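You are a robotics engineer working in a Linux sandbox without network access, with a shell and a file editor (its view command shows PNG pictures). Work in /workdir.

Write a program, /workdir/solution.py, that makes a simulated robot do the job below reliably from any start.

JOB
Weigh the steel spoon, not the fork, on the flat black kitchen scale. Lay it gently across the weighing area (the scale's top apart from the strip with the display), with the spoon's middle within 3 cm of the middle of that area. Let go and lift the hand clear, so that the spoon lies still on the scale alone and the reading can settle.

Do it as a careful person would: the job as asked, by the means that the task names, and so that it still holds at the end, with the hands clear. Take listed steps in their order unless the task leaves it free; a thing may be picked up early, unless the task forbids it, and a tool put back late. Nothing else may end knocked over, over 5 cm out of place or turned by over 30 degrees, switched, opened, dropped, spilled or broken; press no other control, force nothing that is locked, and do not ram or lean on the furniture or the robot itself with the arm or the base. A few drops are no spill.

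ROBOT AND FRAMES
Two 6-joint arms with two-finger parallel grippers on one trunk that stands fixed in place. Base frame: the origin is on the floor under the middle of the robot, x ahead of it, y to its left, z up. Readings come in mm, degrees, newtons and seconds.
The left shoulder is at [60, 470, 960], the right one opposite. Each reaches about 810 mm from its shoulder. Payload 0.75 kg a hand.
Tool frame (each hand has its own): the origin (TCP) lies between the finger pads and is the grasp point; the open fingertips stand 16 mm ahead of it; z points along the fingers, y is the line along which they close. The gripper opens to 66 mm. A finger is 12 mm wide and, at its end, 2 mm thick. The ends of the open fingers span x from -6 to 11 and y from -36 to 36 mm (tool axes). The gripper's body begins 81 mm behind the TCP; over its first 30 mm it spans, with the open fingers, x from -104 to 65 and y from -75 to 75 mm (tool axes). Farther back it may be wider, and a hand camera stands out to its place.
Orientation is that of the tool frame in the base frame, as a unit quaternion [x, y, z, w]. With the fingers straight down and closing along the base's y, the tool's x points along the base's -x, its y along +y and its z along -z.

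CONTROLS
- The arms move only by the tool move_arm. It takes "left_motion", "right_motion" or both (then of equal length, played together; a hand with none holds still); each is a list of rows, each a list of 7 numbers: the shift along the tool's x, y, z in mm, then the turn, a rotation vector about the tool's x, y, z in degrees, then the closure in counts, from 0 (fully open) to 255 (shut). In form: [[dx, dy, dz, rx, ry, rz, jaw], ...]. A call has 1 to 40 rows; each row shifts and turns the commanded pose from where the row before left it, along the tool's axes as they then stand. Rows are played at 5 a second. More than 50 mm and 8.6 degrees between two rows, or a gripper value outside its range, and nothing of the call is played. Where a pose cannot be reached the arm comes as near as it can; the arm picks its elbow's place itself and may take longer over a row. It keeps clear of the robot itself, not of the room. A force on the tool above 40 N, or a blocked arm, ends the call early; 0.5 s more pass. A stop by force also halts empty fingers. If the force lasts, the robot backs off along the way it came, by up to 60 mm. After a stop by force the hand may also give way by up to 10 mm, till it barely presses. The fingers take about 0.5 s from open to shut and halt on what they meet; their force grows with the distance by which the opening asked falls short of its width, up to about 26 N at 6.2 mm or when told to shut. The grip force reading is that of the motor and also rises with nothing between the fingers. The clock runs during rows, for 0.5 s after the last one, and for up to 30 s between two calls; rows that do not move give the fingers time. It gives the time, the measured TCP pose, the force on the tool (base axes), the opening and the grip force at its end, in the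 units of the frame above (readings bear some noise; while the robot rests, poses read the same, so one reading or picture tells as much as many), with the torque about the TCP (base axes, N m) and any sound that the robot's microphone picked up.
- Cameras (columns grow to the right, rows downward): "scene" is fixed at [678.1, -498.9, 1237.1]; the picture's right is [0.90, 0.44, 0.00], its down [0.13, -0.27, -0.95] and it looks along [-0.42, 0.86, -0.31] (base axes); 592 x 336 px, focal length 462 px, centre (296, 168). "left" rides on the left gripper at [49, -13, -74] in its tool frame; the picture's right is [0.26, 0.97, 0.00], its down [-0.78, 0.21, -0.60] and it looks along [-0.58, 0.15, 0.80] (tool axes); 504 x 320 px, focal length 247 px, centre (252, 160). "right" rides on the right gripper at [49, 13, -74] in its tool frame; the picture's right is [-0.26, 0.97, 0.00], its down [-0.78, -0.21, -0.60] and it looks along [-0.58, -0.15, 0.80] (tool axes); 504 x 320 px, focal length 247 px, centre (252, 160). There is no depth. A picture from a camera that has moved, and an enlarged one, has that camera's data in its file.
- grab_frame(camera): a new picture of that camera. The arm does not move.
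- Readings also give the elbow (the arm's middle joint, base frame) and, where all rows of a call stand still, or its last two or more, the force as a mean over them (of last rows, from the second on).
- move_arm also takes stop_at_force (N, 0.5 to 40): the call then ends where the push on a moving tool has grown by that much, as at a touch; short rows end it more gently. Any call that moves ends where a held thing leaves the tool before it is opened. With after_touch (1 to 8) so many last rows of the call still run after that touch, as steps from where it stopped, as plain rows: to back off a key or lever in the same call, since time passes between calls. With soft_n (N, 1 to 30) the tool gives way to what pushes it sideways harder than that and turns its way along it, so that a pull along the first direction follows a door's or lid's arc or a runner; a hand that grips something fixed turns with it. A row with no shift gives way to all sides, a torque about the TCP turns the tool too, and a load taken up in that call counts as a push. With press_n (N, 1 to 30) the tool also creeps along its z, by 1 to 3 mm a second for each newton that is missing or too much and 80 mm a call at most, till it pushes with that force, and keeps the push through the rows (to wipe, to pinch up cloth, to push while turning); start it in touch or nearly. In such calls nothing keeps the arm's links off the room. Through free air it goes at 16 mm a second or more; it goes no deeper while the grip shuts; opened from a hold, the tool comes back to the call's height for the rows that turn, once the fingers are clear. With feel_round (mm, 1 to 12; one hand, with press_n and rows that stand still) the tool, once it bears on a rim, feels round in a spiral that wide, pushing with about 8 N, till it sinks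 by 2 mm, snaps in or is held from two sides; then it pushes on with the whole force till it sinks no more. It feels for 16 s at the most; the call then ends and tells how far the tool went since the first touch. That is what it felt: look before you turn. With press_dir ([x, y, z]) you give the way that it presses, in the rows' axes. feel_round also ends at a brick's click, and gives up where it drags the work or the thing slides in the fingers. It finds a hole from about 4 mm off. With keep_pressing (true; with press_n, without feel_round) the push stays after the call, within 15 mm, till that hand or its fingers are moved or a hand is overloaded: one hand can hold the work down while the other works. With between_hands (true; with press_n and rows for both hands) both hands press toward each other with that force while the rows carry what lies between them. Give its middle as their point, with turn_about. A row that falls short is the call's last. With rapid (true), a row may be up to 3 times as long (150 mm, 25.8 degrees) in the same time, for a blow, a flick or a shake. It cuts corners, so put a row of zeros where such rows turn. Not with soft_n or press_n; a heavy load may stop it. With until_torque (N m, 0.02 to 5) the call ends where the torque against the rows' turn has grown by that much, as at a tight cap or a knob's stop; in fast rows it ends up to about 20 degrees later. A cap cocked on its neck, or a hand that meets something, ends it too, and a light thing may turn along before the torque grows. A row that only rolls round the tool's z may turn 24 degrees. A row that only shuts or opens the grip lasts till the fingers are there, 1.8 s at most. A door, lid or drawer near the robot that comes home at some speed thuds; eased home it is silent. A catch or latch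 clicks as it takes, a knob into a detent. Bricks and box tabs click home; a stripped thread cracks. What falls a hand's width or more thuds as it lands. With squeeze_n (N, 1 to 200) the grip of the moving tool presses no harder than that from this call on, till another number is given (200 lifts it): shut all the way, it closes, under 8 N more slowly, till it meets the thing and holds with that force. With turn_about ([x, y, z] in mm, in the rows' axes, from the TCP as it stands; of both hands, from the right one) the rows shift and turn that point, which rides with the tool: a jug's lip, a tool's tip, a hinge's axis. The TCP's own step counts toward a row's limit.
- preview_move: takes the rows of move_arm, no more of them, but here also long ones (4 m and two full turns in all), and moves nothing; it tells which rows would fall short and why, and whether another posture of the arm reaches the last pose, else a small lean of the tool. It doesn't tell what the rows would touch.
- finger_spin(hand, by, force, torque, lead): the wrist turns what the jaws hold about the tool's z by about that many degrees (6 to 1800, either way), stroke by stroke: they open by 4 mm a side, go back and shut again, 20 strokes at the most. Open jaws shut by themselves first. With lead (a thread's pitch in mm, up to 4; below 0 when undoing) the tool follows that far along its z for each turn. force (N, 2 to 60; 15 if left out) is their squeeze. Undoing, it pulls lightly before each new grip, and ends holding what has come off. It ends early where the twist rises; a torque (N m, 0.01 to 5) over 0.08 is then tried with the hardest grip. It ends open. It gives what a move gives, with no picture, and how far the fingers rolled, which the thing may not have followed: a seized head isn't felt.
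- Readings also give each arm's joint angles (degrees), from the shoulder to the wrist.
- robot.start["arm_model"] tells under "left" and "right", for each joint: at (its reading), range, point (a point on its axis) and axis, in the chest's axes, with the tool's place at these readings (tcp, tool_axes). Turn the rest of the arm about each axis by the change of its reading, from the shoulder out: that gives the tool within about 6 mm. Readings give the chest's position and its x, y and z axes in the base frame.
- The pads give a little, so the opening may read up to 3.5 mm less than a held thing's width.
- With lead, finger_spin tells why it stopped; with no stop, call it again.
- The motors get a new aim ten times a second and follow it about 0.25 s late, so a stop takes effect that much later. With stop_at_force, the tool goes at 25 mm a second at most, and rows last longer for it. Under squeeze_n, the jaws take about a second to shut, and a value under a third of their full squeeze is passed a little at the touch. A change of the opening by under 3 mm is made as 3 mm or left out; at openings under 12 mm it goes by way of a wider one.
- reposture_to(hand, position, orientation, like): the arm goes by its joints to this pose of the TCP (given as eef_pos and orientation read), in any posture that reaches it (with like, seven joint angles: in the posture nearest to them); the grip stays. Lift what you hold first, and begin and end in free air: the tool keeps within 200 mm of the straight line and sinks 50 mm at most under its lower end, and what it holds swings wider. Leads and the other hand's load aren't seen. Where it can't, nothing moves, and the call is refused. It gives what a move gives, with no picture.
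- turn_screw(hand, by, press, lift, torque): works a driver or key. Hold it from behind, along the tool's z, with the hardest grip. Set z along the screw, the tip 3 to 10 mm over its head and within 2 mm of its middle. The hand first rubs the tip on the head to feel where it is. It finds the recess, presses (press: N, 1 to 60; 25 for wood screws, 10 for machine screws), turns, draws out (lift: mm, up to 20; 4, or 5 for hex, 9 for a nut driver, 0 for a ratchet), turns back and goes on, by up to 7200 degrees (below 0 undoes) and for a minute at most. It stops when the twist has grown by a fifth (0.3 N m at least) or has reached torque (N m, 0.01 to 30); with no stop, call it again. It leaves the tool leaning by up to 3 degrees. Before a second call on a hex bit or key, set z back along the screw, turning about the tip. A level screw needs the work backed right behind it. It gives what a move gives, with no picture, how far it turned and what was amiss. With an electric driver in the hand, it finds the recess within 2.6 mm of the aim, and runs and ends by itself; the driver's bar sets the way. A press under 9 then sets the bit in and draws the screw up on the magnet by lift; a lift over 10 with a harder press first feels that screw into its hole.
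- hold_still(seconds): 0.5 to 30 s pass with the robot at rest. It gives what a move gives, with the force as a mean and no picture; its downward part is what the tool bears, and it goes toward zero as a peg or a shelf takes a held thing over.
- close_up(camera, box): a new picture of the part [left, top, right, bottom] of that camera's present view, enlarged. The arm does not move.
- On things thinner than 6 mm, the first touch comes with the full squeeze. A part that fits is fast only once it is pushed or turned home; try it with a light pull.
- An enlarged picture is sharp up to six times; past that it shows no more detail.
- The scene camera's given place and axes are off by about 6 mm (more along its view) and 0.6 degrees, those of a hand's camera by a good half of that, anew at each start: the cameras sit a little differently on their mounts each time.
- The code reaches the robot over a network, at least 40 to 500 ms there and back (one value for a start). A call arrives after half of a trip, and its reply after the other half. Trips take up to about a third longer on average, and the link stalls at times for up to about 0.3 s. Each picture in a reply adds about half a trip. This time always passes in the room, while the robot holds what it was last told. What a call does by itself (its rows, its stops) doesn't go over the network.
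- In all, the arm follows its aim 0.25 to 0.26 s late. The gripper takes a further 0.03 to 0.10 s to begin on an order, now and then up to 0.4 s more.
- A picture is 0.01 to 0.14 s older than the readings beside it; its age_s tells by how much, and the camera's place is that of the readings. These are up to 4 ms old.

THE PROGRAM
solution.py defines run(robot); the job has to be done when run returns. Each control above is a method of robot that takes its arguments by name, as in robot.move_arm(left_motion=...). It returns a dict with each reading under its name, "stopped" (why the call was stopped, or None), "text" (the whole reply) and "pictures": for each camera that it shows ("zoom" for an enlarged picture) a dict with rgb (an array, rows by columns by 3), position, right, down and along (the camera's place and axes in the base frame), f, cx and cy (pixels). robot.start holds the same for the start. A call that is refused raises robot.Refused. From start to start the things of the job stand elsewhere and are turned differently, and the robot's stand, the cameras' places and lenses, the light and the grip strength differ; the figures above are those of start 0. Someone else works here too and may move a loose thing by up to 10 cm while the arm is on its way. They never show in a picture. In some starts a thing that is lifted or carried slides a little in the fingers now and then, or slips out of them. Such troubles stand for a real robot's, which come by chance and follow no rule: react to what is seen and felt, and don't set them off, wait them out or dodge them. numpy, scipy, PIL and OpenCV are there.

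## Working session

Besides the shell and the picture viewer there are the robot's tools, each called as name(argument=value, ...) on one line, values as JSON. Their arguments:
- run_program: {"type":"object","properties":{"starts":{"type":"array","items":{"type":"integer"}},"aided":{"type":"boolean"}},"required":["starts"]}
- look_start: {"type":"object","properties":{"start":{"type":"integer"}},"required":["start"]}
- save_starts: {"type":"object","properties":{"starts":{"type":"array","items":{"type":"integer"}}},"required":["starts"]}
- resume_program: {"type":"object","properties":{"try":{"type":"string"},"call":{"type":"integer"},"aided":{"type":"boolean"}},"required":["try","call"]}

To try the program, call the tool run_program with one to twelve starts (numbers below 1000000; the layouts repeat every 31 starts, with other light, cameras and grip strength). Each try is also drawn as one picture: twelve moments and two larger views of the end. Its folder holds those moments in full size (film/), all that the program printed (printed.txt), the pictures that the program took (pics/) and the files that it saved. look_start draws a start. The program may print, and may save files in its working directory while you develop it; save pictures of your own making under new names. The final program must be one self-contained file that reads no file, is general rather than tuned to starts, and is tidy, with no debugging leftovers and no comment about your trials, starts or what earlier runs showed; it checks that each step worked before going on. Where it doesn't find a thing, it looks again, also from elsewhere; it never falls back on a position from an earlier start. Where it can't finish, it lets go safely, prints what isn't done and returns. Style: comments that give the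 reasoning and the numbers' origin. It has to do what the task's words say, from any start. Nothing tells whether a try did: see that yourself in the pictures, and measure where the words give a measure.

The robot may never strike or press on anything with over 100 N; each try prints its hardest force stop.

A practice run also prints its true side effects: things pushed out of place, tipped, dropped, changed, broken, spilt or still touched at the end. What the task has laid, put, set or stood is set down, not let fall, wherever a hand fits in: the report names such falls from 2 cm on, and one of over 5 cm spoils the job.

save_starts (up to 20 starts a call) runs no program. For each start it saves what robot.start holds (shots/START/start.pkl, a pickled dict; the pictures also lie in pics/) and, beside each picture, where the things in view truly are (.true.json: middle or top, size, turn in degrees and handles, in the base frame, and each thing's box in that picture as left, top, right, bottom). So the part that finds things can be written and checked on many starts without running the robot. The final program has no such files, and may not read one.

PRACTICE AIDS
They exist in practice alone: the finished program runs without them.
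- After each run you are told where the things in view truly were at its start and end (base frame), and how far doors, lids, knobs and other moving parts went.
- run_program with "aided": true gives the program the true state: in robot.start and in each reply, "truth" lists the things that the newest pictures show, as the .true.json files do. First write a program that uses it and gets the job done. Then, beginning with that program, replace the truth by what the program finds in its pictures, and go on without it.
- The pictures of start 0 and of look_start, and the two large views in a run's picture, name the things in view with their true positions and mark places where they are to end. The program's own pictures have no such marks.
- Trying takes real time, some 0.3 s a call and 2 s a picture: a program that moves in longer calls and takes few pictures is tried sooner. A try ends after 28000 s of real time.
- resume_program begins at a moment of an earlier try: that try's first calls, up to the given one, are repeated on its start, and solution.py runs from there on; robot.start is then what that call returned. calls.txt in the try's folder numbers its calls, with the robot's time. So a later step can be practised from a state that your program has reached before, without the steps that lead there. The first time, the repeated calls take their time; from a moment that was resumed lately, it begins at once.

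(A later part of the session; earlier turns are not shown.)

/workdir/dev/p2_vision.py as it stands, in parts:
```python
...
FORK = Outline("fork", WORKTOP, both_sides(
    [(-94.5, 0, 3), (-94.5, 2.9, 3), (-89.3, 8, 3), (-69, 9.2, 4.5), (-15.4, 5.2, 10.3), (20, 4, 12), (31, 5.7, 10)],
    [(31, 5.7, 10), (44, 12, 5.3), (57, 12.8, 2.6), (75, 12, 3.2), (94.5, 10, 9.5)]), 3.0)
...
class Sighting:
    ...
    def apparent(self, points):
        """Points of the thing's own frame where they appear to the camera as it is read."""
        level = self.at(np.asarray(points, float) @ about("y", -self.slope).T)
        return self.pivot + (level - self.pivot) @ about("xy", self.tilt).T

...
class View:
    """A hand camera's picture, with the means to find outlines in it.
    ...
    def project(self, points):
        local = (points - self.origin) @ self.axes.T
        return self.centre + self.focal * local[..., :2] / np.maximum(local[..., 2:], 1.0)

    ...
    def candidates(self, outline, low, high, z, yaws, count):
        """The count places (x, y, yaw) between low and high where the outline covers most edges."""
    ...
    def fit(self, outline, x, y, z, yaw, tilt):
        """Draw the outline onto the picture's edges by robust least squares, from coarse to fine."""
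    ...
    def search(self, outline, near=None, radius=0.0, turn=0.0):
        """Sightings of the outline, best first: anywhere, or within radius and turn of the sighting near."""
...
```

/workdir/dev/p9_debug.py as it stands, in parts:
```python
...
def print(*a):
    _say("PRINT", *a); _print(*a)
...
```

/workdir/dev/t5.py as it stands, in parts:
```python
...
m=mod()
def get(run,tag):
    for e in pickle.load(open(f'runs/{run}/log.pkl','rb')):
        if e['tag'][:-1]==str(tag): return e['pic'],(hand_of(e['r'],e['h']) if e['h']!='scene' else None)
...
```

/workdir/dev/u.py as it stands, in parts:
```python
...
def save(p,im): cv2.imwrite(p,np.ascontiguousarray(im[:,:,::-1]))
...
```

```bash
cd /workdir; cat dev/p3_arm.py
```

```text
# -------------------------------------------------------------------------------------- moving

HAND_DOWN = np.diag([-1.0, 1.0, -1.0])  # the tool's axes with the fingers down, closing along y
# From the arm model: wrist to TCP, and the length of upper arm and forearm alike. The wrist stays
# within STRETCH of the shoulder, as on a straighter arm friction reads as the 40 N that stop it.
HAND_LENGTH, ARM_LINK, STRETCH = 200.0, 303.0, 596.0
PINCH = 7.0  # the spoon's neck lies this far ahead of the TCP while the fingertips stand beside it
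OPEN, AJAR, SHUT = 0, 139, 255  # ajar is 30 mm: 10 mm to spare on each side of the neck


def hand_axes(heading, pitch, roll):
    """Tool axes for fingers that close across heading and lean toward it by pitch, sideways by roll."""
    angles = np.stack(np.broadcast_arrays(heading, roll, np.negative(pitch)), -1)
    return Rotation.from_euler("ZXY", angles, degrees=True).as_matrix() @ HAND_DOWN


class Arm:
    """One arm. Its poses are given as the pinch point and the angles of hand_axes."""

    def __init__(self, job, side):
        self.job, self.side = job, side
        start = job.robot.start
        self.shoulder = start["chest position"] + np.dot(start["arm_model"][side]["point"][1], start["chest axes"])
        self.jaw = OPEN
        self.lead = 0.0  # how much of the shoulder's play the command has taken up: 0 lowering, 1 lifting
        self.mount = start["pictures"][side], self.tcp, self.axes
        self.lookouts = self.list_lookouts()

    @property
    def tcp(self):
        return np.array(self.job.reading[self.side + "_eef_pos"], float)

    @property
    def axes(self):
        return Rotation.from_quat(self.job.reading[self.side + "_orientation"]).as_matrix()

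    @property
    def opening(self):
        return self.job.reading[self.side + "_opening"]

    @property
    def pinch(self):
        return self.tcp + PINCH * self.axes[:, 2]

    @property
    def angles(self):
        heading, roll, pitch = Rotation.from_matrix(self.axes @ HAND_DOWN).as_euler("ZXY", degrees=True)
        return np.array([heading, -pitch, roll])

    def bearing(self, point):
        return np.degrees(np.arctan2(point[..., 1] - self.shoulder[1], point[..., 0] - self.shoulder[0]))

    def posture(self, pinch, axes):
        """The wrist as seen from the shoulder, and the slopes of upper arm and forearm (radians)."""
        wrist = pinch - (HAND_LENGTH + PINCH) * axes[..., 2] - self.shoulder
        slope = np.arctan2(wrist[..., 2], np.linalg.norm(wrist[..., :2], axis=-1))
        elbow = np.arccos(np.minimum(np.linalg.norm(wrist, axis=-1) / (2 * ARM_LINK), 1))
        return wrist, slope + elbow, slope - elbow

    def strain(self, pinch, heading, pitch, roll):
        """0 for an easy pose, 3 at full stretch, infinite for one that the arm should not be sent to."""
        axes = hand_axes(heading, pitch, roll)
        wrist, _, forearm = self.posture(pinch, axes)
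        span, level = np.linalg.norm(wrist, axis=-1), np.linalg.norm(wrist[..., :2], axis=-1)
        outward = (wrist[..., :2] * axes[..., :2, 2]).sum(-1) / level
        bend = np.degrees(np.arccos(np.clip(np.cos(forearm) * outward + np.sin(forearm) * axes[..., 2, 2], -1, 1)))
        # The wrist bends by 126 degrees at most, and its two rolls fall in line when it is straight.
        fits = ((span < STRETCH) & (wrist[..., 0] > 120) & (bend > 15) & (bend < 118)
                & (np.abs(wrap(heading - self.bearing(pinch))) <= 100))
        return np.where(fits, np.interp(STRETCH - span, [0, 8, 20, 45], [3, 1, 0.4, 0]), np.inf)

    def play(self, pinch):
        """How far the command can rise before the hand does, once the shoulder's friction turns round.

        It grows with the load and with the lever, so with the square of the reach: commanded and
        measured heights differ by 14 mm at 480 mm, and by 23 mm at 610 mm.
        """
        return (np.linalg.norm((pinch - self.shoulder)[:2]) / 128) ** 2

    def command(self, pinch, axes):
        """The TCP pose that brings the hand to this pose: turned up about the shoulder by the lead."""
        hinge = np.cross(self.posture(pinch, axes)[0], UP)
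        angle = self.lead * self.play(pinch) / np.linalg.norm((pinch - self.shoulder)[:2])
        turn = Rotation.from_rotvec(angle * hinge / np.linalg.norm(hinge)).as_matrix()
        return self.shoulder + turn @ (pinch - PINCH * axes[:, 2] - self.shoulder), turn @ axes

    def send(self, rows):
        rows = [[*map(float, row[:6]), int(row[6])] for row in (*rows, [0] * 6 + [self.jaw])]  # a row to settle
        for first in range(0, len(rows), 40):
            self.job.view = None
            self.job.reading = self.job.robot.move_arm(**{self.side + "_motion": rows[first:first + 40]})
            if self.job.reading["stopped"]:
                self.lead = 0.0  # a stop puts the command back on the hand
                raise Setback(f"the {self.side} arm was stopped: {self.job.reading['stopped']}")

    def move(self, pinch, angles=None, step=35.0, within=None):
        """Go straight to a pose at step mm a row; with within, correct it up to twice until that near."""
        angles = self.angles if angles is None else np.array(angles, float)
        for _ in range(3 if within else 1):
            start, start_angles = self.pinch, self.angles
            count = int(max(np.linalg.norm(pinch - start), 5 * np.linalg.norm(angles - start_angles)) / step) + 1
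            share = np.linspace(0, 1, count + 1)[:, None]
            pinches = start + share * (pinch - start)
            axes = hand_axes(*(start_angles + share * (angles - start_angles)).T)
            poses = [self.command(pinches[0], axes[0])]
            for k, lift in enumerate(np.diff(self.posture(pinches, axes)[1])):
                # Where the shoulder has to turn (by over 0.15 degrees), a row first takes up its play.
                if abs(lift) * count > np.radians(0.15) and self.lead != float(lift > 0):
                    self.lead = float(lift > 0)
                    poses.append(self.command(pinches[k], axes[k]))
                poses.append(self.command(pinches[k + 1], axes[k + 1]))
            self.send([[*(a.T @ (q - p)), *Rotation.from_matrix(a.T @ b).as_rotvec(degrees=True), self.jaw]
                       for (p, a), (q, b) in zip(poses, poses[1:])])
            self.lead = np.clip(self.lead + (pinch[2] - self.pinch[2]) / self.play(pinch), 0, 1)
            if within and np.linalg.norm(pinch - self.pinch) < within:
                break

    def nudge(self, rise):
        """Shift the command up or down as it stands, and tell which share of that the hand followed."""
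        before = self.pinch[2]
        self.send([[*(self.axes.T @ (rise * UP)), 0, 0, 0, self.jaw]])
        risen = self.pinch[2] - before
        self.lead = np.clip(self.lead + (rise - risen) / self.play(self.pinch), 0, 1)
        return risen / rise

    def touch_down(self, levels, step):
        """Sink until the hand stops following, which should be at one of the levels; tell whether it did.

        The force readings drown in friction, but a hand that stands on something stays behind its
        command, pressing with about 1.4 N for each mm. Friction may hold it back for a step or
        two as well, so more is asked for where nothing is expected. Most of the push is taken back.
        """
        stalls = 0
        for _ in range(60):
            stalls = stalls + 1 if self.nudge(-step) < 0.4 else 0
            if stalls >= (3 if np.abs(self.pinch[2] - np.array(levels)).min() < 7 else 6):
                self.nudge((stalls - 1.5) * step)
                return True
            if self.pinch[2] < min(levels) - 14:
                break
        return False

    def grip(self, jaw, rows=1):
        steps = np.linspace(self.jaw, jaw, rows + 1)[1:]
        self.jaw = jaw
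        self.send([[0] * 6 + [value] for value in (*steps, jaw)])

    def rise(self):
        """Go straight up to a height at which the hand can travel freely."""
        if self.pinch[2] < WORKTOP + 80:
            self.move(np.r_[self.pinch[:2], WORKTOP + 90], step=12.0)

    def park(self):
        """Wait high in front of the own shoulder, out of the other arm's way."""
        spot = self.shoulder + [270, -np.sign(self.shoulder[1]) * 60, 160]
        if np.linalg.norm(self.pinch - spot) > 40:
            self.rise()
            self.move(spot, (self.bearing(spot), 0, 0))

    def view(self, box=None):
        robot = self.job.robot
        if box is None:
            picture = robot.grab_frame(camera=self.side)["pictures"][self.side]
        else:
            picture = robot.close_up(camera=self.side, box=box)["pictures"]["zoom"]
        return View(picture, self.tcp, self.axes, self.opening)

    def list_lookouts(self):
        """Poses to look from, as rows of pinch point and angles: 100 to 250 mm over the worktop's near half."""
        ys = self.shoulder[1] - np.sign(self.shoulder[1]) * np.arange(0, 601, 40)
        poses = grid(range(250, 571, 40), ys, WORKTOP + np.arange(100, 251, 50),
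                     np.arange(-90, 91, 22.5), range(-10, 41, 10), [0])
        return poses[self.strain(poses[:, :3], *poses[:, 3:].T) < 0.4]

    def outlook(self, poses, targets, opening):
        """How well each pose would show each target (a set of points): 0 not at all, 1 well.

        The fingers hide most of the picture, so points have to be 20 pixels clear of them and of
        the border. An outline takes 0.5 pixels per mm to show well, and a little more is better.
        """
        picture, tcp, own_axes = self.mount
        view = View(picture, tcp, own_axes, opening)
        axes = hand_axes(*poses[:, 3:].T)
        local = (targets.reshape(1, -1, 3) - (poses[:, :3] - PINCH * axes[:, :, 2])[:, None]) @ axes
        room = view.sample(cv2.distanceTransform(view.clear, cv2.DIST_L2, 3), view.project(tcp + local @ own_axes.T))
        rays = own_axes.T @ (view.origin - tcp) - local
        detail = view.focal * (rays * axes[:, None, 2]).sum(2) / (rays ** 2).sum(2)
        quality = np.minimum(room / 20, 1) * np.interp(detail, [0.28, 0.5, 1.1], [0, 0.82, 1])
        quality = quality.reshape(len(poses), len(targets), -1)
        return (quality.min(2) + quality.mean(2)) / 2
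```

```bash
cd /workdir; cat dev/p4_job.py; cat dev/p9_debug.py; cat dev/build.sh
```

```text
# ------------------------------------------------------------------------------------- the job

GRASP = np.array([10.0, 0.0, 0.0])  # on the neck, at the spoon's balance point, so that it hangs level
STAND = 12.0  # the pinch point's height with the fingertips on a surface: 9 mm upright, 15 leaning
HOVER = 26.0  # the fingertips' height while lining up: twice the cutlery's height
CARRY = 42.0  # clears the 18 mm scale, and is low enough for a spoon that slips to come to no harm
GOOD_ENOUGH = 20.0  # of the 30 mm allowed; the rest covers the measurement's error
ATTEMPTS, LOOKS = 8, 16
CELLS = grid(range(300, 701, 40), range(-400, 521, 40), [WORKTOP])
# Leaning the fingers away from the shoulder gains reach. But at 40 degrees of pitch the gripper's
# body is only 20 mm higher than the scale, and a roll lifts one fingertip off the worktop.
LEANS = grid(range(0, 41, 5), range(-12, 13, 4))
LEAN_COST = (LEANS[:, 0] / 30) ** 2 + (LEANS[:, 1] / 10) ** 2 + 2.0 * (LEANS[:, 0] > 35)
RELAY_COST = 2.5  # handling the spoon twice counts nearly as much as an arm at full stretch


@dataclass
class Plan:
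    """How the spoon is taken and laid down. The lean stays the same, so that it arrives level."""
    arm: Arm
    flip: float  # the hand's heading less the spoon's yaw: 0 or 180
    lean: np.ndarray
    yaw: float  # the spoon's yaw when laid down
    middle: np.ndarray = None  # where it is laid on the worktop for the other hand, if not on the scale

    def pose(self, middle, yaw, height):
        return np.r_[(middle + about("z", yaw) @ GRASP)[:2], height], (wrap(yaw + self.flip), *self.lean)


def grasp_costs(arm, middle, yaw, flip):
    """For each lean, the strain of holding a spoon that lies so, at carrying height."""
    pinch = np.r_[(middle + about("z", yaw) @ GRASP)[:2], WORKTOP + STAND + CARRY]
    return arm.strain(pinch, wrap(yaw + flip), *LEANS.T)


def direct_plan(arms, middle, yaw, scale):
    """The cost and plan of the easiest way for one hand to bring a spoon that lies so onto the scale."""
    goal = scale.at(WEIGHING_MIDDLE)
    best = np.inf, None
    for arm in arms:
        for flip in (0.0, 180.0):
            taking = grasp_costs(arm, middle, yaw, flip) + LEAN_COST
            # Parallel to the strip, the spoon keeps farthest from the display and the button.
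            for turn in (-90, 90, -70, 70, -110, 110, -50, 50, -130, 130) if np.isfinite(taking.min()) else ():
                costs = taking + grasp_costs(arm, goal, scale.yaw + turn, flip) + abs(abs(turn) - 90) / 10
                if costs.min() < best[0]:
                    best = costs.min(), Plan(arm, flip, LEANS[costs.argmin()], wrap(scale.yaw + turn))
    return best


def relay_plan(arms, spoon, scale, fork):
    """The cost and plan of laying the spoon on a free spot from which a hand can bring it to the scale."""
    tines = fork.at(fork.extent)
    corners = scale.at(SCALE_MIDDLE + grid([-1, 1], [-1, 1], [0]) * np.r_[SCALE_HALF, 0])
    # There is surely worktop between the things that lie on it. The spoon rests on its keel, which
    # is kept 12 mm inside that stretch, so that the fingertips have something to stand on too.
    taken = np.r_[spoon.at(spoon.extent), corners, tines][:, :2]
    low, high = taken.min(0) + 12, taken.max(0) - 12
    taking = [(arm, flip, grasp_costs(arm, spoon.middle, spoon.yaw, flip) + LEAN_COST)
              for arm in arms for flip in (0.0, 180.0)]
    best = np.inf, None
    for x, y, turn in grid(np.arange(low[0], high[0], 10), np.arange(low[1], high[1], 10), range(-140, 141, 20)):
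        middle, yaw = np.array([x, y, spoon.middle[2]]), wrap(spoon.yaw + turn)
        shape = middle + np.r_[[(-80, 0, 0), (70, 0, 0)], spoon.extent] @ about("z", yaw).T
        # 20 mm from the scale and 30 from the fork cover the cameras' error and leave room for a finger.
        if ((shape[:2, :2] < low - 1).any() or (shape[:2, :2] > high).any() or over_scale(scale, shape, 20).any()
                or np.linalg.norm((shape[:, None] - tines)[..., :2], axis=2).min() < 30):
            continue
        for arm, flip, costs in taking:
            if costs.min() / 2 < best[0]:
                costs = costs + grasp_costs(arm, middle, yaw, flip) + abs(turn) / 100
            if costs.min() / 2 < best[0]:
                total = costs.min() / 2 + direct_plan(arms, middle, yaw, scale)[0]
                if total < best[0]:
                    best = total, Plan(arm, flip, LEANS[costs.argmin()], yaw, middle)
    return best


class Job:
    def __init__(self, robot):
        self.robot, self.reading = robot, robot.start
        self.arms = [Arm(self, "left"), Arm(self, "right")]
        self.arm = None  # the arm at work; the other one is parked
        self.view = None  # its last look, as long as it has not moved since
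        self.known = {}  # for each outline, where the thing was last seen or laid
        self.source = None  # the pose in which the held spoon was picked up
        self.unseen_scale = None  # where the scale stood when the carrying hand could not make it out

    def use(self, arm):
        if arm is not self.arm:
            for other in self.arms:
                if other is not arm:
                    other.park()
            self.arm = arm

    # Finding things

    def look_at(self, targets, weights, tried):
        """Look from the pose that shows most of the weighted targets, avoiding those already tried."""
        options = []
        for arm in self.arms:
            poses = arm.lookouts
            score = np.log(arm.outlook(poses, targets, 66.0) @ weights + 1e-9)
            # Of views that are about as good, take a near one, and with the same arm.
            score -= np.linalg.norm(poses[:, :3] - arm.pinch, axis=1) / 8000 + np.abs(poses[:, 3] - arm.angles[0]) / 4000
            score -= 0.15 * (self.arm not in (None, arm))
            # Glare that hides an edge from one place is gone from another.
            for pinch in tried:
                score -= 0.3 * (np.linalg.norm(poses[:, :3] - pinch, axis=1) < 70)
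            options.append((score.max(), arm, poses[score.argmax()]))
        _, arm, pose = max(options, key=lambda option: option[0])
        self.use(arm)
        arm.rise()
        arm.jaw = OPEN
        arm.move(pose[:3], pose[3:])
        tried.append(pose[:3])
        self.view = arm.view()

    def confirm(self, sighting):
        """Check and refine a sighting of the present look in an enlarged picture; None if it is wrong."""
        pixels = self.view.project(sighting.apparent(sighting.extent))
        size = np.array(self.view.clear.shape[::-1])
        half = size / 2 * np.clip(1.35 * (np.ptp(pixels, axis=0) / size).max(), 0.25, 1.0)
        centre = np.clip((pixels.min(0) + pixels.max(0)) / 2, half, size - half)
        zoom = self.arm.view([int(v) for v in (*(centre - half), *(centre + half))])
        found = zoom.search(sighting.outline, sighting, 25.0, 8.0)
        if not found or found[0].seen.min() < 0.6:
            return None
        best = found[0]
        if best.outline is not SCALE:
            return best if zoom.beats_rival(best) else None
        # The display looks the same both ways round; the white T on the button tells them apart.
        here, opposite = (zoom.shades(best, grid(range(-6, 7), range(-6, 7), [0]) + side * TARE_BUTTON)
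                          for side in (1, -1))
        if min(len(here), len(opposite)) > 100 and np.ptp(opposite) > 2 * np.ptp(here):
            best.yaw = wrap(best.yaw + 180)
        return best

    def find(self, outline, also=np.empty((0, 3))):
        """Look where the thing was last, then over the worktop, until a close-up confirms it.

        The first look also takes in the points also.
        """
        last = self.known.get(outline)
        hints = [np.r_[last.at(last.extent), also]] if last else []
        # The chance that the thing is in a cell: highest where it was, or else between the arms.
        centre, spread = (last.middle, 150.0) if last else (np.array([450.0, 0.0, WORKTOP]), 350.0)
        chances = np.exp(-0.5 * (np.linalg.norm(CELLS - centre, axis=1) / spread) ** 2) + 0.02
        tried, hinted = [], False
        for look in range(LOOKS):
            if look or self.view is None:
                hinted = bool(hints)
                if hinted:
                    self.look_at(hints.pop(0)[None], np.ones(1), tried)
                else:
                    self.look_at(CELLS[:, None], chances, tried)
            chances *= 1 - 0.9 * self.arm.outlook(np.r_[self.arm.pinch, self.arm.angles][None], CELLS[:, None], 66.0)[0]
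            for sighting in self.view.search(outline)[:3]:
                if sighting.seen.min() >= 0.7 and sighting.detail >= 0.45:
                    confirmed = self.confirm(sighting)
                    if confirmed:
                        self.known[outline] = confirmed
                        return confirmed
                elif not hints or not hinted:
                    hints.append(sighting.at(sighting.extent))  # half hidden or far off: worth a look of its own
        raise Setback(f"the {outline.name} was not found")

    def survey(self):
        """Find scale and spoon. A spoon that was laid on the scale is to show in the same picture."""
        spoon, scale = self.known.get(SPOON), self.known.get(SCALE)
        if spoon and over_scale(scale, spoon.middle):
            return self.find(SCALE, spoon.at(spoon.extent)), self.find(SPOON)
        return self.find(SCALE), self.find(SPOON)

    # Handling the spoon

    def pick_up(self, spoon, scale, plan):
        """Pinch the spoon's neck and lift it. Gives the pinch point's height over what the spoon lay on."""
        arm = plan.arm
        self.use(arm)
        # Near the scale's rim, the fingertips may come to stand on the scale or beside it.
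        levels = [level + STAND for level, possible in (
            (SCALE_TOP, over_scale(scale, spoon.at(GRASP), 35)),
            (WORKTOP, not over_scale(scale, spoon.at(GRASP), -35))) if possible]
        arm.jaw = OPEN
        arm.move(*plan.pose(spoon.middle, spoon.yaw, levels[0] + HOVER + 20), step=25.0)
        # From close by, the camera shares the fingers' error of place, so that it drops out.
        for _ in range(5):
            view = arm.view()
            found = view.search(SPOON, spoon, 35.0, 12.0)
            if not found or found[0].seen.reshape(2, 2).max(1).min() < 0.25 or not view.beats_rival(found[0]):
                raise Setback("the spoon is no longer under the hand")
            spoon = self.known[SPOON] = found[0]
            pinch, angles = plan.pose(spoon.middle, spoon.yaw, levels[0] + HOVER)
            miss = np.abs((pinch - arm.pinch) @ about("z", spoon.yaw))
            if arm.jaw == AJAR and (miss < [5, 4, 10]).all() and abs(wrap(angles[0] - arm.angles[0])) < 3:
                break
            arm.jaw = AJAR
            arm.move(pinch, angles, step=12.0, within=3.0)
        else:
            raise Setback("the hand could not be lined up with the spoon")
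        arm.move(np.r_[pinch[:2], levels[0] + 9], angles, step=5.0)
        if not arm.touch_down(levels, 2.5):
            raise Setback("the fingertips found nothing to stand on beside the spoon")
        touch = arm.pinch
        level = min(levels, key=lambda height: abs(height - touch[2])) - STAND
        arm.grip(SHUT, rows=5)
        if not 3.5 < arm.opening < 17:  # the neck is 8 to 11 mm wide
            raise Setback(f"the fingers closed to {arm.opening:.1f} mm, so they do not hold the spoon's neck")
        self.source = touch, angles
        stand = touch[2] - level
        arm.move(np.r_[touch[:2], WORKTOP + stand + CARRY], angles, step=8.0, within=4.0)
        self.check_hold()
        return stand

    def check_hold(self):
        if self.arm.opening < 3.5:
            raise Setback("the spoon is no longer between the fingers")

    def carry(self, pinch, angles):
        """Travel level in legs of 70 mm, each of which corrects the height and checks the hold."""
        arm = self.arm
        start, start_angles = arm.pinch, arm.angles
        legs = int(max(np.linalg.norm(pinch - start) / 70, abs(angles[0] - start_angles[0]) / 25)) + 1
        for share in np.arange(1, legs + 1) / legs:
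            waypoint = np.r_[(start + share * (pinch - start))[:2], pinch[2]]
            arm.move(waypoint, start_angles + share * (angles - start_angles), step=15.0)
            self.check_hold()

    def sight_scale(self, scale, angles, height):
        """Carry the spoon to where the display shows past the fingers, and place the scale anew.

        That takes out the arm's error in the posture that counts, and tells if the scale has been moved.
        """
        arm = self.arm
        for shift in (0, 55, -55):
            offsets = grid(range(-40, 21, 10), range(-80, 81, 10), [0])
            pinches = scale.at(WEIGHING_MIDDLE + offsets + [0, shift, 0])
            pinches[:, 2] = height
            poses = np.c_[pinches, np.tile(angles, (len(pinches), 1))]
            shown = arm.outlook(poses, scale.at(SCALE.points[None, ::4] + [0, shift, 0]), arm.opening)[:, 0]
            costs = arm.strain(pinches, *angles) / 4 - shown + np.linalg.norm(offsets, axis=1) / 400
            if np.isfinite(costs.min()):
                self.carry(pinches[costs.argmin()], angles)
                found = arm.view().search(SCALE, scale, 110.0, 32.0)
                if found:
                    return found[0]
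        # If the scale has stood at this place through two attempts, it is only glare that hides it.
        before, self.unseen_scale = self.unseen_scale, scale
        if before and np.linalg.norm((before.middle - scale.middle)[:2]) < 20:
            return scale
        raise Setback("the scale's display is not where it was")

    def set_down(self, pinch, angles):
        """Carry the spoon over a place, lower it until it is borne, and let go."""
        arm = self.arm
        self.carry(np.r_[pinch[:2], max(arm.pinch[2], pinch[2] + 15)], angles)
        arm.move(pinch + 9 * UP, angles, step=5.0, within=3.0)
        if not arm.touch_down([pinch[2]], 1.5):  # 1.5 mm in a row's 0.2 s is a gentle touch
            raise Setback("nothing bears the spoon where it should lie")
        self.check_hold()
        self.let_go()

    def let_go(self):
        """Open slowly, from the present width on so that nothing is flicked, and rise."""
        arm = self.arm
        if arm.jaw == SHUT:
            if self.source:
                spoon = self.known[SPOON]
                spoon.yaw = wrap(spoon.yaw + arm.angles[0] - self.source[1][0])
                spoon.middle = np.r_[(arm.pinch - about("z", spoon.yaw) @ GRASP)[:2], spoon.middle[2]]
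            self.source = None
            arm.jaw = min(int(SHUT * (1 - (arm.opening - 3) / 66)), SHUT)
            arm.grip(min(AJAR, max(arm.jaw - 70, OPEN)), rows=4)
        arm.rise()

    def move_spoon(self, scale, spoon):
        """Bring the spoon onto the scale or, if no hand can do that alone, nearer to it."""
        cost, plan = direct_plan(self.arms, spoon.middle, spoon.yaw, scale)
        if cost > RELAY_COST + 0.5:
            onward, relay = relay_plan(self.arms, spoon, scale, self.find(FORK))
            if RELAY_COST + onward < cost:
                plan = relay
        if plan is None:
            raise Setback("no hand can bring the spoon to the scale")
        stand = self.pick_up(spoon, scale, plan)
        if plan.middle is not None:
            self.set_down(*plan.pose(plan.middle, plan.yaw, WORKTOP + stand))
            return
        _, angles = plan.pose(scale.middle, plan.yaw, 0.0)
        seen = self.known[SCALE] = self.sight_scale(scale, angles, WORKTOP + stand + CARRY)
        self.set_down(*plan.pose(seen.at(WEIGHING_MIDDLE), plan.yaw + seen.yaw - scale.yaw, SCALE_TOP + stand))

    def recover(self):
        """After a setback, leave the spoon lying and the hand empty and raised.

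        A held spoon goes back to where it came from; failing that, down where it is.
        """
        arm = self.arm
        for tries in range(3 if arm else 0):
            try:
                if self.source and arm.opening > 3.5:
                    if tries == 0:
                        arm.move(np.r_[arm.pinch[:2], max(arm.pinch[2], WORKTOP + STAND + CARRY)], step=8.0)
                        self.set_down(*self.source)
                    else:
                        arm.touch_down([WORKTOP + STAND, SCALE_TOP + STAND], 2.0)
                self.let_go()
                return
            except (Setback, self.robot.Refused) as trouble:
                print(f"While letting go: {trouble}.")


def run(robot):
    job = Job(robot)
    state = "the spoon is not on the scale"
    for attempts_left in range(ATTEMPTS, -1, -1):
        try:
            scale, spoon = job.survey()
            if over_scale(scale, spoon.middle):
                # Both as they appear to the camera, so that the error of its pose drops out.
                offset = np.linalg.norm((spoon.apparent([0, 0, 0]) - scale.apparent(WEIGHING_MIDDLE))[:2])
                state = f"the spoon lies on the scale, {offset:.0f} mm from the middle of the weighing area"
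                if offset < GOOD_ENOUGH:
                    job.arm.park()
                    robot.hold_still(seconds=2.0)  # for the reading to settle
                    print(f"Done: {state}.")
                    return
            if attempts_left:
                state = "the spoon has not been seen lying on the scale"
                job.move_spoon(scale, spoon)
        except (Setback, robot.Refused) as trouble:
            print(f"Setback: {trouble}.")
            job.recover()
    print(f"Not done: {state}.")


import pickle, time, traceback
np.set_printoptions(precision=1, suppress=True, linewidth=220)
_LOG, _TXT = [], []
_run = run
_PICS = True
def _say(*a):
    _TXT.append(" ".join(str(x) for x in a))
class _Spy:
    def __init__(s, robot):
        s._r = robot; s.start = robot.start; s.Refused = robot.Refused; s.last = robot.start; s.n = 0
    def __getattr__(s, name):
        f = getattr(s._r, name)
        def call(**k):
            r = f(**k); s.n += 1
            if "left_eef_pos" in r: s.last = {a: b for a, b in r.items() if a != "pictures"}
            if name == "move_arm":
                h = "left" if "left_motion" in k else "right"
                extra = [f"{a}: {r[a]}" for a in r if "reach" in a or "sound" in a or "heard" in a]
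                _say(f"  #{s.n} t={r['t']} {h[0]} rows={len(k[h+'_motion'])} p={r[h+'_eef_pos']} F={r[h+'_ft_force']} o={r[h+'_opening']} g={r[h+'_grip_force']}", r["stopped"] or "", *extra)
            for c, p in r.get("pictures", {}).items():
                _say(f"  #{s.n} picture {c}")
                _LOG.append(dict(tag=f"{s.n}{c[0]}", h=k.get("camera", c), pic=p, r=s.last, truth=r.get("truth")))
            return r
        return call
def _short(v):
    if isinstance(v, Sighting): return f"<{v.middle} yaw {v.yaw:.1f} tilt {v.tilt} sl {v.slope:.1f} sup {(v.support*100).astype(int)} seen {(v.seen*100).astype(int)} d {v.detail:.2f}>"
    if isinstance(v, Plan): return f"<{v.arm.side} flip {v.flip} lean {v.lean} spot {v.middle} yaw {v.yaw:.0f}>"
    if isinstance(v, list): return "[" + ", ".join(_short(x) for x in v) + "]"
    if isinstance(v, tuple): return "(" + ", ".join(_short(x) for x in v) + ")"
    if isinstance(v, float): return f"{v:.1f}"
    return str(v)
def _wrap(cls, name, before=None, after=None):
    f = getattr(cls, name)
    def g(self, *a, **k):
        if before: before(self, *a, **k)
        r = f(self, *a, **k)
        if after: after(self, r, *a, **k)
        return r
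    setattr(cls, name, g)
def _scene(job):
    if not _PICS: return
    c = job.robot.start["pictures"]["scene"]; d = job.arm.pinch - c["position"]; z = d @ c["along"]
    u = np.array([c["cx"] + c["f"] * (d @ c["right"]) / z, c["cy"] + c["f"] * (d @ c["down"]) / z])
    size = np.array(c["rgb"].shape[1::-1]); half = size / 2 * max(330 * c["f"] / z / size[0], 1 / 6); u = np.clip(u, half, size - half)
    job.robot.close_up(camera="scene", box=[int(v) for v in (*(u - half), *(u + half))])
_wrap(View, "search", after=lambda s, r, o, *a, **k: _say("search", o.name, f"f={s.focal:.0f}", _short(r)))
_wrap(Arm, "move", after=lambda s, r, p, *a, **k: _say("    move err", s.pinch - p, "at", s.pinch, s.angles, f"lead {s.lead:.2f}"))
_wrap(Arm, "touch_down", after=lambda s, r, levels, step: _say("NOTE touch", r, s.pinch, s.angles, np.array(levels)))
_wrap(Job, "pick_up", before=lambda s, spoon, scale, plan: _say("NOTE plan", _short(plan)), after=lambda s, r, *a: (_say("NOTE lifted", s.arm.pinch, s.arm.opening, _short(r)), _scene(s)))
_wrap(Job, "let_go", before=lambda s: _say("NOTE let go", s.arm.pinch, s.arm.opening))
_print = print
def print(*a):
    _say("PRINT", *a); _print(*a)
def run(robot):
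    try:
        _run(_Spy(robot))
    except Exception:
        _say(traceback.format_exc()); _print(traceback.format_exc()[-600:])
    finally:
        pickle.dump(_LOG, open("log.pkl", "wb")); open("trace.txt", "w").write("\n".join(_TXT) + "\n")
#!/bin/bash
cd /workdir; cat dev/p1_head.py dev/p2_vision.py dev/p3_arm.py dev/p4_job.py > solution.py
for x in "$@"; do cat dev/$x.py >> solution.py; done
python3 -c "import ast;ast.parse(open('solution.py').read())"
```

```bash
cd /workdir; for s in 21 23; do echo == $s; grep -v " rows=\|move err" runs/009_start$s/trace.txt | cut -c1-170 | head -70; done; cat dev/t5.py dev/show.py
```

```text
== 21
  #3 picture left
search scale f=247 [<[425.  104.1 921.9] yaw 1.0 tilt [ 0.1 -3.9] sl 0.0 sup [97 97 94 94] seen [100 100 100 100] d 0.73>]
  #4 picture zoom
search scale f=867 [<[432.   99.  918.8] yaw 1.8 tilt [ 1.3 -2.7] sl -0.0 sup [97 97 94 94] seen [100 100 100 100] d 2.48>]
search spoon f=247 [<[382.4 199.3 900.3] yaw 98.4 tilt [0.5 3.6] sl 0.5 sup [82 71 60 86] seen [100 100 100 100] d 0.79>]
  #5 picture zoom
search spoon f=598 []
  #8 picture right
search spoon f=247 [<[ 450.5 -105.9  899.1] yaw -89.3 tilt [0.2 1.1] sl -0.5 sup [85 71 97 64] seen [100 100 100 100] d 0.50>]
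  #9 picture zoom
search spoon f=661 [<[ 452.  -102.9  895.6] yaw -88.9 tilt [0.1 1.2] sl -1.1 sup [98 98 97 90] seen [100 100 100 100] d 1.33>]
search fork f=661 []
search fork f=247 [<[477.2  83.8 899.4] yaw -5.3 tilt [-4.7 -0. ] sl 0.3 sup [81 59 97 72] seen [100 100 100 100] d 0.31>]
  #11 picture right
search fork f=247 []
  #14 picture left
search fork f=247 []
  #17 picture right
search fork f=247 [<[ 594.1 -109.7  901. ] yaw -93.3 tilt [-1.7 -0.4] sl 1.0 sup [98 98 84 88] seen [100 100 100 100] d 0.46>, <[ 457.4 -104.8  900.9] yaw -91.7 tilt [-0.
  #18 picture zoom
search fork f=789 [<[ 603.4 -113.4  909.2] yaw -91.8 tilt [-0.8  1.9] sl 0.2 sup [98 98 92 97] seen [100 100 100 100] d 1.41>]
search spoon f=789 []
NOTE plan <right flip 180.0 lean [10.  4.] spot [467.4 -81.9 895.6] yaw 131>
  #20 picture right
search spoon f=247 [<[ 451.9 -107.4  894.1] yaw -89.7 tilt [0.9 1.1] sl -0.4 sup [98 94 88 82] seen [100 100  16   8] d 1.69>]
PRINT Setback: the spoon is no longer under the hand.
NOTE let go [ 451.7 -109.3  955.7] 66.1
  #23 picture right
search scale f=247 []
  #26 picture left
search scale f=247 [<[430.9 107.  922.9] yaw 0.8 tilt [-1.5 -3.3] sl 0.0 sup [97 93 94 65] seen [ 92  28 100   0] d 0.72>]
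  #28 picture left
search scale f=247 [<[433.7  97.5 921.3] yaw 1.4 tilt [ 1.2 -3.4] sl 0.0 sup [97 97 94 94] seen [100 100 100 100] d 1.29>]
  #29 picture zoom
search scale f=562 [<[435.3  97.1 919.4] yaw 1.5 tilt [ 1.2 -2.8] sl -0.0 sup [97 97 94 94] seen [100 100 100 100] d 2.90>]
search spoon f=247 []
  #32 picture right
search spoon f=247 [<[ 449.8 -110.   893. ] yaw -89.3 tilt [ 0.9 -0.7] sl -0.0 sup [98 98 82 93] seen [100 100 100 100] d 1.17>]
  #33 picture zoom
search spoon f=345 [<[ 450.6 -110.6  893. ] yaw -89.1 tilt [ 1.1 -0.4] sl -0.1 sup [98 98 93 93] seen [100 100 100 100] d 1.62>]
search fork f=345 []
search fork f=247 []
  #35 picture right
search fork f=247 [<[ 611.8 -119.2  895.2] yaw -89.7 tilt [ 0.1 -0.1] sl 0.0 sup [98 98 97 88] seen [100 100 100 100] d 0.93>]
  #36 picture zoom
search fork f=449 [<[ 613.2 -118.2  900.5] yaw -90.9 tilt [-0.6  1.5] sl 0.3 sup [98 98 92 92] seen [100 100 100 100] d 1.69>]
search spoon f=449 []
NOTE plan <right flip 180.0 lean [10.  4.] spot [471.1 -86.6 893. ] yaw 131>
  #38 picture right
search spoon f=247 [<[ 451.3 -107.8  894. ] yaw -89.7 tilt [1.3 0.4] sl -0.1 sup [98 96 93 90] seen [100 100  32  20] d 1.54>]
search fork f=247 []
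  #40 picture right
search spoon f=247 [<[ 451.8 -107.6  893.8] yaw -89.8 tilt [1.3 0.6] sl -0.0 sup [98 94 93 91] seen [100 100  36  24] d 1.61>]
search fork f=247 []
NOTE touch True [ 452.3 -116.   912. ] [90.  10.4  3.4] [912.]
NOTE lifted [ 451.6 -114.9  952.3] 10.5 12.0
  #54 picture zoom
NOTE touch True [465.9 -77.9 910.1] [-49.7  10.1   4.2] [912.]
NOTE let go [465.9 -77.9 910.1] 10.5
  #77 picture right
search scale f=247 []
  #80 picture left
search scale f=247 []
  #82 picture left
search scale f=247 [<[446.7 104.  923.4] yaw 0.8 tilt [-0.4 -0.4] sl 0.0 sup [97 97 94 94] seen [100 100 100 100] d 0.63>]
  #83 picture zoom
search scale f=710 [<[445.6  96.4 923.1] yaw 1.1 tilt [ 1.  -0.8] sl 0.0 sup [97 97 94 94] seen [100 100 100 100] d 1.77>]
search spoon f=247 [<[489.  -78.9 901.4] yaw 130.7 tilt [ 0.1 -0.5] sl 0.5 sup [98 98 97 97] seen [100 100 100 100] d 0.39>]
  #86 picture right
search spoon f=247 [<[473.5 -84.9 893.4] yaw 130.4 tilt [ 2.2 -0.2] sl 0.2 sup [98 98 97 97] seen [100 100 100 100] d 1.14>]
== 23
  #3 picture left
search scale f=247 [<[422.4 142.2 918. ] yaw 0.6 tilt [-0. -0.] sl 0.0 sup [97 97 94 94] seen [100 100 100 100] d 0.73>]
  #4 picture zoom
search scale f=863 [<[429.8 145.8 916.5] yaw 0.1 tilt [-1.1  1.6] sl -0.0 sup [97 97 94 94] seen [100 100 100 100] d 2.50>]
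search spoon f=247 []
  #7 picture right
search spoon f=247 []
  #9 picture right
search spoon f=247 [<[568.7 -70.1 897.6] yaw -88.6 tilt [-1.3 -0.1] sl 0.0 sup [98 98 97 97] seen [100 100 100 100] d 0.52>]
  #10 picture zoom
search spoon f=857 [<[568.7 -69.  893.9] yaw -88.1 tilt [-1.2 -0.5] sl -0.9 sup [98 98 97 97] seen [100 100 100 100] d 1.81>]
search fork f=857 []
search fork f=247 [<[618.4 -62.4 899.1] yaw -87.9 tilt [-0.4  1.3] sl -0.1 sup [98 98 97 97] seen [100 100 100 100] d 0.46>, <[576.3 -71.2 901. ] yaw -90.0 tilt [-1.   1.
  #11 picture zoom
search fork f=882 []
  #12 picture zoom
search fork f=858 []
  #15 picture left
search fork f=247 []
  #17 picture left
search fork f=247 []
  #20 picture right
search fork f=247 []
  #23 picture left
search fork f=247 [<[368.4 494.7 902. ] yaw 96.6 tilt [1.8 2.6] sl 0.7 sup [81 65 80 97] seen [100 100 100 100] d 0.72>, <[368.3 446.9 902.5] yaw 95.5 tilt [1.2 2.3] sl 0
  #24 picture zoom
search fork f=631 []
  #25 picture zoom
search fork f=651 []
  #26 picture zoom
search fork f=598 [<[377.5 570.9 898.5] yaw 90.2 tilt [1.9 6.8] sl 0.6 sup [76 89 84 80] seen [100 100 100 100] d 1.64>]
search spoon f=598 []
NOTE plan <right flip 180.0 lean [35. -8.] spot [406.7 -37.6 893.9] yaw -68>
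  #28 picture right
search spoon f=247 [<[567.5 -68.4 894.7] yaw -88.5 tilt [-0.4 -0.7] sl -0.4 sup [98 98 76 65] seen [100 100   4   0] d 1.48>]
PRINT Setback: the spoon is no longer under the hand.
NOTE let go [568.3 -83.  952.9] 66.0
  #32 picture left
search scale f=247 [<[430.9 146.7 918. ] yaw 1.4 tilt [-0.3  0.1] sl -0.0 sup [97 97 94 94] seen [100 100 100 100] d 1.37>]
  #33 picture zoom
search scale f=560 [<[433.8 148.2 916.8] yaw 0.9 tilt [-1.5  1.8] sl -0.0 sup [97 97 94 94] seen [100 100 100 100] d 3.06>]
search spoon f=247 []
  #36 picture right
search spoon f=247 [<[572.6 -73.6 897.8] yaw -88.0 tilt [-0.6 -1.1] sl 0.3 sup [98 98 97 97] seen [100 100 100 100] d 0.86>]
  #37 picture zoom
search spoon f=409 [<[573.  -73.5 897.5] yaw -87.9 tilt [-0.8 -1.1] sl 0.1 sup [98 98 97 97] seen [100 100 100 100] d 1.43>]
search fork f=409 []
search fork f=247 [<[617.5 -66.6 907.7] yaw -88.4 tilt [-0.3  2. ] sl 0.2 sup [97 97 90 96] seen [70 72 68 86] d 0.61>]
  #40 picture left
search fork f=247 []
  #43 picture right
search fork f=247 [<[616.5 -67.8 907.2] yaw -89.9 tilt [-1.6  1.5] sl 1.0 sup [98 98 92 92] seen [100 100 100 100] d 1.05>]
  #44 picture zoom
search fork f=332 [<[616.3 -66.6 907.4] yaw -90.1 tilt [-2.4  1.4] sl 0.4 sup [98 98 92 92] seen [100 100 100 100] d 1.41>]
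search spoon f=332 []
NOTE plan <right flip 180.0 lean [35. -8.] spot [430.5 -52.1 897.5] yaw -88>
  #46 picture right
search spoon f=247 [<[566.1 -69.5 896. ] yaw -88.7 tilt [-0.5 -1.3] sl -0.2 sup [98 98 65 65] seen [97 95  0  0] d 1.59>]
PRINT Setback: the spoon is no longer under the hand.
NOTE let go [576.4 -79.2 952.2] 66.0
  #50 picture left
search scale f=247 [<[430.5 145.9 918. ] yaw 1.2 tilt [-0.2  0.1] sl -0.0 sup [97 97 94 94] seen [100 100 100 100] d 1.33>]
  #51 picture zoom
search scale f=580 [<[433.4 147.6 916.8] yaw 0.9 tilt [-1.3  1.6] sl -0.0 sup [97 97 94 94] seen [100 100 100 100] d 3.07>]
search spoon f=247 []
  #54 picture right
search spoon f=247 [<[574.  -77.3 899.8] yaw -88.2 tilt [-0.9 -0.8] sl 0.5 sup [98 98 93 97] seen [100 100 100 100] d 1.13>]
  #55 picture zoom
search spoon f=348 [<[574.4 -76.8 900.4] yaw -88.3 tilt [-1.2 -0.4] sl 0.2 sup [98 98 97 97] seen [100 100 100 100] d 1.59>]
search fork f=348 []
from data import *
m=mod()
def get(run,tag):
    for e in pickle.load(open(f'runs/{run}/log.pkl','rb')):
        if e['tag'][:-1]==str(tag): return e['pic'],(hand_of(e['r'],e['h']) if e['h']!='scene' else None)
if __name__=='__main__':
  for run,tags,c in (('007_start0',(2,54,119,174,65,68),(386,265,915)),('007_start21',(2,170,231,307,193),(438,112,922))):
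    for t in tags:
        pic,hand=get(run,t); v=m.View(pic,hand); c=np.array(c,float)
        print(run,t,'grain',v.grain)
        for x,y,yaw in v.candidates(m.DISPLAY,c[:2]-45,c[:2]+45,c[2],3,np.arange(-12,13,6.)):
            s=v.fit(m.DISPLAY,x,y,c[2],yaw)
            rim=m.DISPLAY.points[:,:2]
            i,o,f=v.shades(s,rim*[.85,.93]),v.shades(s,rim*[1.3,1.12]),v.shades(s,m.patch(8,24))
            print('   ',x,y,yaw,'->',s.middle,round(s.yaw),s.tilt,s.support,s.seen,round(s.detail,2),v.is_display(s), len(i) and len(o) and len(f) and np.round([np.percentile(i,20),np.percentile(o,70),np.mean(f<.85*np.median(i))],2))
from data import *
ims=[]
for a in sys.argv[2:]:
    d,tags=a.split(':'); L=pickle.load(open(f'runs/{d}/log.pkl','rb'))
    for e in L:
        if e['tag'][:-1] in tags.split(','):
            im=cv2.resize((255*(e['pic']['rgb']/255.)**0.8).astype(np.uint8),(504,320) if int(sys.argv[1])<5 else (400,254)); cv2.putText(im,d+' '+e['tag'],(2,12),0,0.45,(255,255,0)); ims.append(im)
sheet(ims,int(sys.argv[1]))
```

```bash
cd /workdir; cat dev/data.py; cat dev/ev.py; cat dev/u.py | head -40
```

```text
import sys; sys.path.insert(0,'dev')
from u import *
def hand_of(r,h): return np.array(r[h+'_eef_pos']),Rot.from_quat(r[h+'_orientation']).as_matrix(),r[h+'_opening']
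def items(pattern='runs/006_*',starts=False):
    for d in sorted(glob.glob(pattern)):
        if not os.path.exists(d+'/log.pkl'): continue
        T={}
        for i,e in enumerate(pickle.load(open(d+'/log.pkl','rb'))):
            if 'pic' in e:
                T=dict(T); T.update({t['name']:t for t in e.get('truth') or []})
                yield f"{d[5:]}:{i}:{e['h'][0]}{e['tag']}",e['pic'],(hand_of(e['r'],e['h']) if e['h']!='scene' else None),T
def shots(cams=('scene','left','right')):
    for d in sorted(glob.glob('shots/*'),key=lambda s:int(s[6:])):
        r=pickle.load(open(d+'/start.pkl','rb')); T={}
        for c in ('scene','left','right'): T.update({t['name']:t for t in json.load(open(f'{d}/pics/000_{c}.true.json'))['things']})
        for c in cams: yield f'{d}:{c}',r['pictures'][c],(hand_of(r,c) if c!='scene' else None),T
def mod(*parts):
    import types
    m=types.ModuleType('sol'); sys.modules['sol']=m
    exec(compile(''.join(open(f'dev/{p}.py').read() for p in (parts or ('p1_head','p2_vision'))),'sol','exec'),m.__dict__); return m
def draw(v,pic,o,s,col=(255,0,0),mag=3,size=(330,250)):
    uv=v.project(v.place(o.points,s.state)); c=(uv.min(0)+uv.max(0))/2
    mag=min(mag,0.9*min(np.array(size)/(np.ptp(uv,axis=0)+1)))
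    M=np.array([[mag,0,size[0]/2-mag*c[0]],[0,mag,size[1]/2-mag*c[1]]])
    im=cv2.warpAffine((255*(pic['rgb']/255.)**0.7).astype(np.uint8),M,size)
    for q in uv*mag+M[:,2]: cv2.circle(im,(int(round(q[0])),int(round(q[1]))),1,col,-1)
    return im
def sheet(ims,C=6,path='dev/m.png'):
    ims=list(ims)
    while len(ims)%C: ims.append(ims[0]*0)
    save(path,np.vstack([np.hstack(ims[i:i+C]) for i in range(0,len(ims),C)]))
from data import *
import sys,time
from multiprocessing import Pool
cv2.setNumThreads(1)
m=mod()
def truth(T,o):
    if o=='display':
        t=T.get('kitchen scale pan'); return None if t is None else (np.array(t['top'],float)-[104,0,0],0.)
    t=T.get('dessert spoon')
    if t is None: return None
    k=[a for a in t if 'middle' in a or 'cent' in a][0]; return np.array(t[k],float)-[0,0,6],-90.
def cases():
    for n,p,h,T in list(items('runs/006_*'))+list(shots(('left','right'))):
        if h is not None: yield n,p,h,{o:truth(T,o) for o in('display','spoon')}
    for n,p,h,T in items('runs/007_start0'):
        if h is not None: yield n,p,h,{'display':(np.array([384,264,918.]),0.),'spoon':None}
    for n,p,h,T in items('runs/007_start21'):
        if h is not None: yield n,p,h,{'display':(np.array([434,105,918.]),0.),'spoon':None}
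def one(a):
    n,p,h,T=a; o=sys.argv[1]
    if T[o] is None: return None
    O=m.SCALE if o=='display' else m.SPOON; c,yaw=T[o]; v=m.View(p,*h); G=m.Sighting(O,c,yaw,0.,np.zeros(2),h[0])
    px=v.project(G.apparent(O.points)); seen=(v.sample(v.clear,px)>0).mean()
    cr=v.project(c+np.array([[0.,0,0],[1,0,0],[0,1,0]])); det=np.linalg.svd(cr[1:]-cr[0],compute_uv=False)[-1]
    z=918. if o=='display' else 900.
    if p['f']>300 or v.origin[2]<1070:
        if seen<0.2: return None
        G.middle=c+[5,-6,0]; f=v.search(O,G,45.,12.)
    else: f=v.search(O)
    d=[np.linalg.norm((s.middle-c)[:2]) for s in f]
    return n,seen,det,d,[(round(float(s.merit),2),round(float(s.detail),2),s.seen.round(1).tolist()) for s in f]
if __name__=='__main__':
    t=time.time(); R=[r for r in Pool(2).map(one,list(cases()),4) if r]
    vis=[r for r in R if r[1]>0.7 and r[2]>0.38]; miss=[r for r in vis if not r[3] or r[3][0]>32]
    print(len(R),'pictures',len(vis),'visible',len(miss),'missed',sum(any(d>40 for d in r[3]) for r in R),'with false',round(time.time()-t),'s')
    for r in miss: print('MISS',r[0],round(r[1],2),round(r[2],2),np.round(r[3]),r[4])
    if len(sys.argv)>2:
        for r in R:
            if any(d>40 for d in r[3]): print('FALSE',r[0],round(r[1],2),np.round(r[3]),r[4])
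import json, pickle, numpy as np, cv2, glob, os
from scipy.spatial.transform import Rotation as Rot
np.set_printoptions(precision=2, suppress=True, linewidth=200)
def load(p):
    c=json.load(open(p.replace('.png','.json')))
    c={k:(np.array(v) if isinstance(v,list) else v) for k,v in c.items()}
    c['rgb']=cv2.imread(p)[:,:,::-1].copy(); return c
def proj(c,P):
    d=np.asarray(P,float)-c['position']; z=d@c['along']
    return np.stack([c['cx']+c['f']*(d@c['right'])/z, c['cy']+c['f']*(d@c['down'])/z],-1)
def back(c,uv,z):
    uv=np.asarray(uv,float)
    d=c['along']+((uv[...,0]-c['cx'])/c['f'])[...,None]*c['right']+((uv[...,1]-c['cy'])/c['f'])[...,None]*c['down']
    return c['position']+d*((z-c['position'][2])/d[...,2])[...,None]
def ortho(c,x0,x1,y0,y1,z,res):
    X,Y=np.meshgrid(np.arange(x1,x0,-res),np.arange(y1,y0,-res),indexing='ij')
    uv=proj(c,np.stack([X,Y,np.full_like(X,z,dtype=float)],-1)).astype(np.float32)-0.5
    return cv2.remap(c['rgb'],uv[...,0],uv[...,1],cv2.INTER_CUBIC)
def save(p,im): cv2.imwrite(p,np.ascontiguousarray(im[:,:,::-1]))
def grid(im,x0,x1,y0,y1,res,step=20):
    im=im.copy()
    for x in np.arange(np.ceil(x0/step)*step,x1,step):
        r=int((x1-x)/res); cv2.line(im,(0,r),(8,r),(255,255,0)); cv2.putText(im,str(int(x)),(10,r+4),0,0.35,(255,255,0))
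    for y in np.arange(np.ceil(y0/step)*step,y1,step):
        r=int((y1-y)/res); cv2.line(im,(r,0),(r,8),(255,255,0)); cv2.putText(im,str(int(y)),(r-10,20),0,0.35,(255,255,0))
    return im
```

```bash
cd /workdir; cat > dev/t9.py <<'E'
from t5 import *
p0,h0=get('009_start23',9); v=m.View(p0,*h0); s=v.search(m.FORK); print([(x.middle,x.yaw,x.tilt) for x in s])
p,h=get('009_start23',11); z=m.View(p,*h); near=s[0]
print(z.grain)
for x,y,yaw in z.candidates(m.FORK,near.middle[:2]-25,near.middle[:2]+25,near.middle[2],near.yaw+np.arange(-8,9,4.),4):
    f=z.fit(m.FORK,x,y,near.middle[2],yaw,near.tilt); print(x,y,yaw,f.middle,f.yaw,f.tilt,f.support,f.seen,f.detail)
f=z.fit(m.FORK,*near.middle,near.yaw,near.tilt); print(f.middle,f.yaw,f.tilt,f.support,f.seen,f.detail)
im=p['rgb'].copy(); im=cv2.resize(im,None,fx=2,fy=2)
for q in z.project(near.apparent(m.FORK.points)): cv2.circle(im,tuple((q*2+0.5).astype(int)),1,(255,0,0),-1)
im[::1][cv2.resize(z.clear,None,fx=2,fy=2)==0]//=2
save('dev/m.png',im)
E
python3 dev/t9.py
```

```text
[(array([618.45, -62.43, 899.13]), np.float64(-87.93928583900362), array([-0.35,  1.27])), (array([576.28, -71.2 , 900.96]), np.float64(-89.98529700205228), array([-0.97,  1.93]))]
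0.08493022620677948
609.4498758605423 -67.43406621626136 -87.93928583900362 [641.02 -66.05 899.14] -86.44222879178471 [-0.31  5.73] [0.59 0.29 0.64 0.43] [1. 1. 1. 1.] 1.5023836241590347
611.4498758605423 -79.43406621626136 -87.93928583900362 [648.98 -59.57 899.3 ] -87.21356234684426 [-1.97  6.11] [0.81 0.31 0.64 0.47] [1. 1. 1. 1.] 1.4256327626815781
607.4498758605423 -55.43406621626136 -87.93928583900362 [613.75 -59.61 900.75] -86.49883043887526 [0.82 2.82] [0.46 0.25 0.51 0.43] [1. 1. 1. 1.] 1.657554604727381
607.4498758605423 -41.43406621626136 -87.93928583900362 [597.87 -34.08 900.47] -94.91753915230407 [-1.85 -1.16] [0.48 0.66 0.55 0.3 ] [1. 1. 1. 1.] 1.6607695210791187
[616.46 -67.62 903.36] -88.43313906247597 [0.21 1.75] [0.98 0.98 0.97 0.97] [1. 1. 1. 1.] 1.6624693568869051
```

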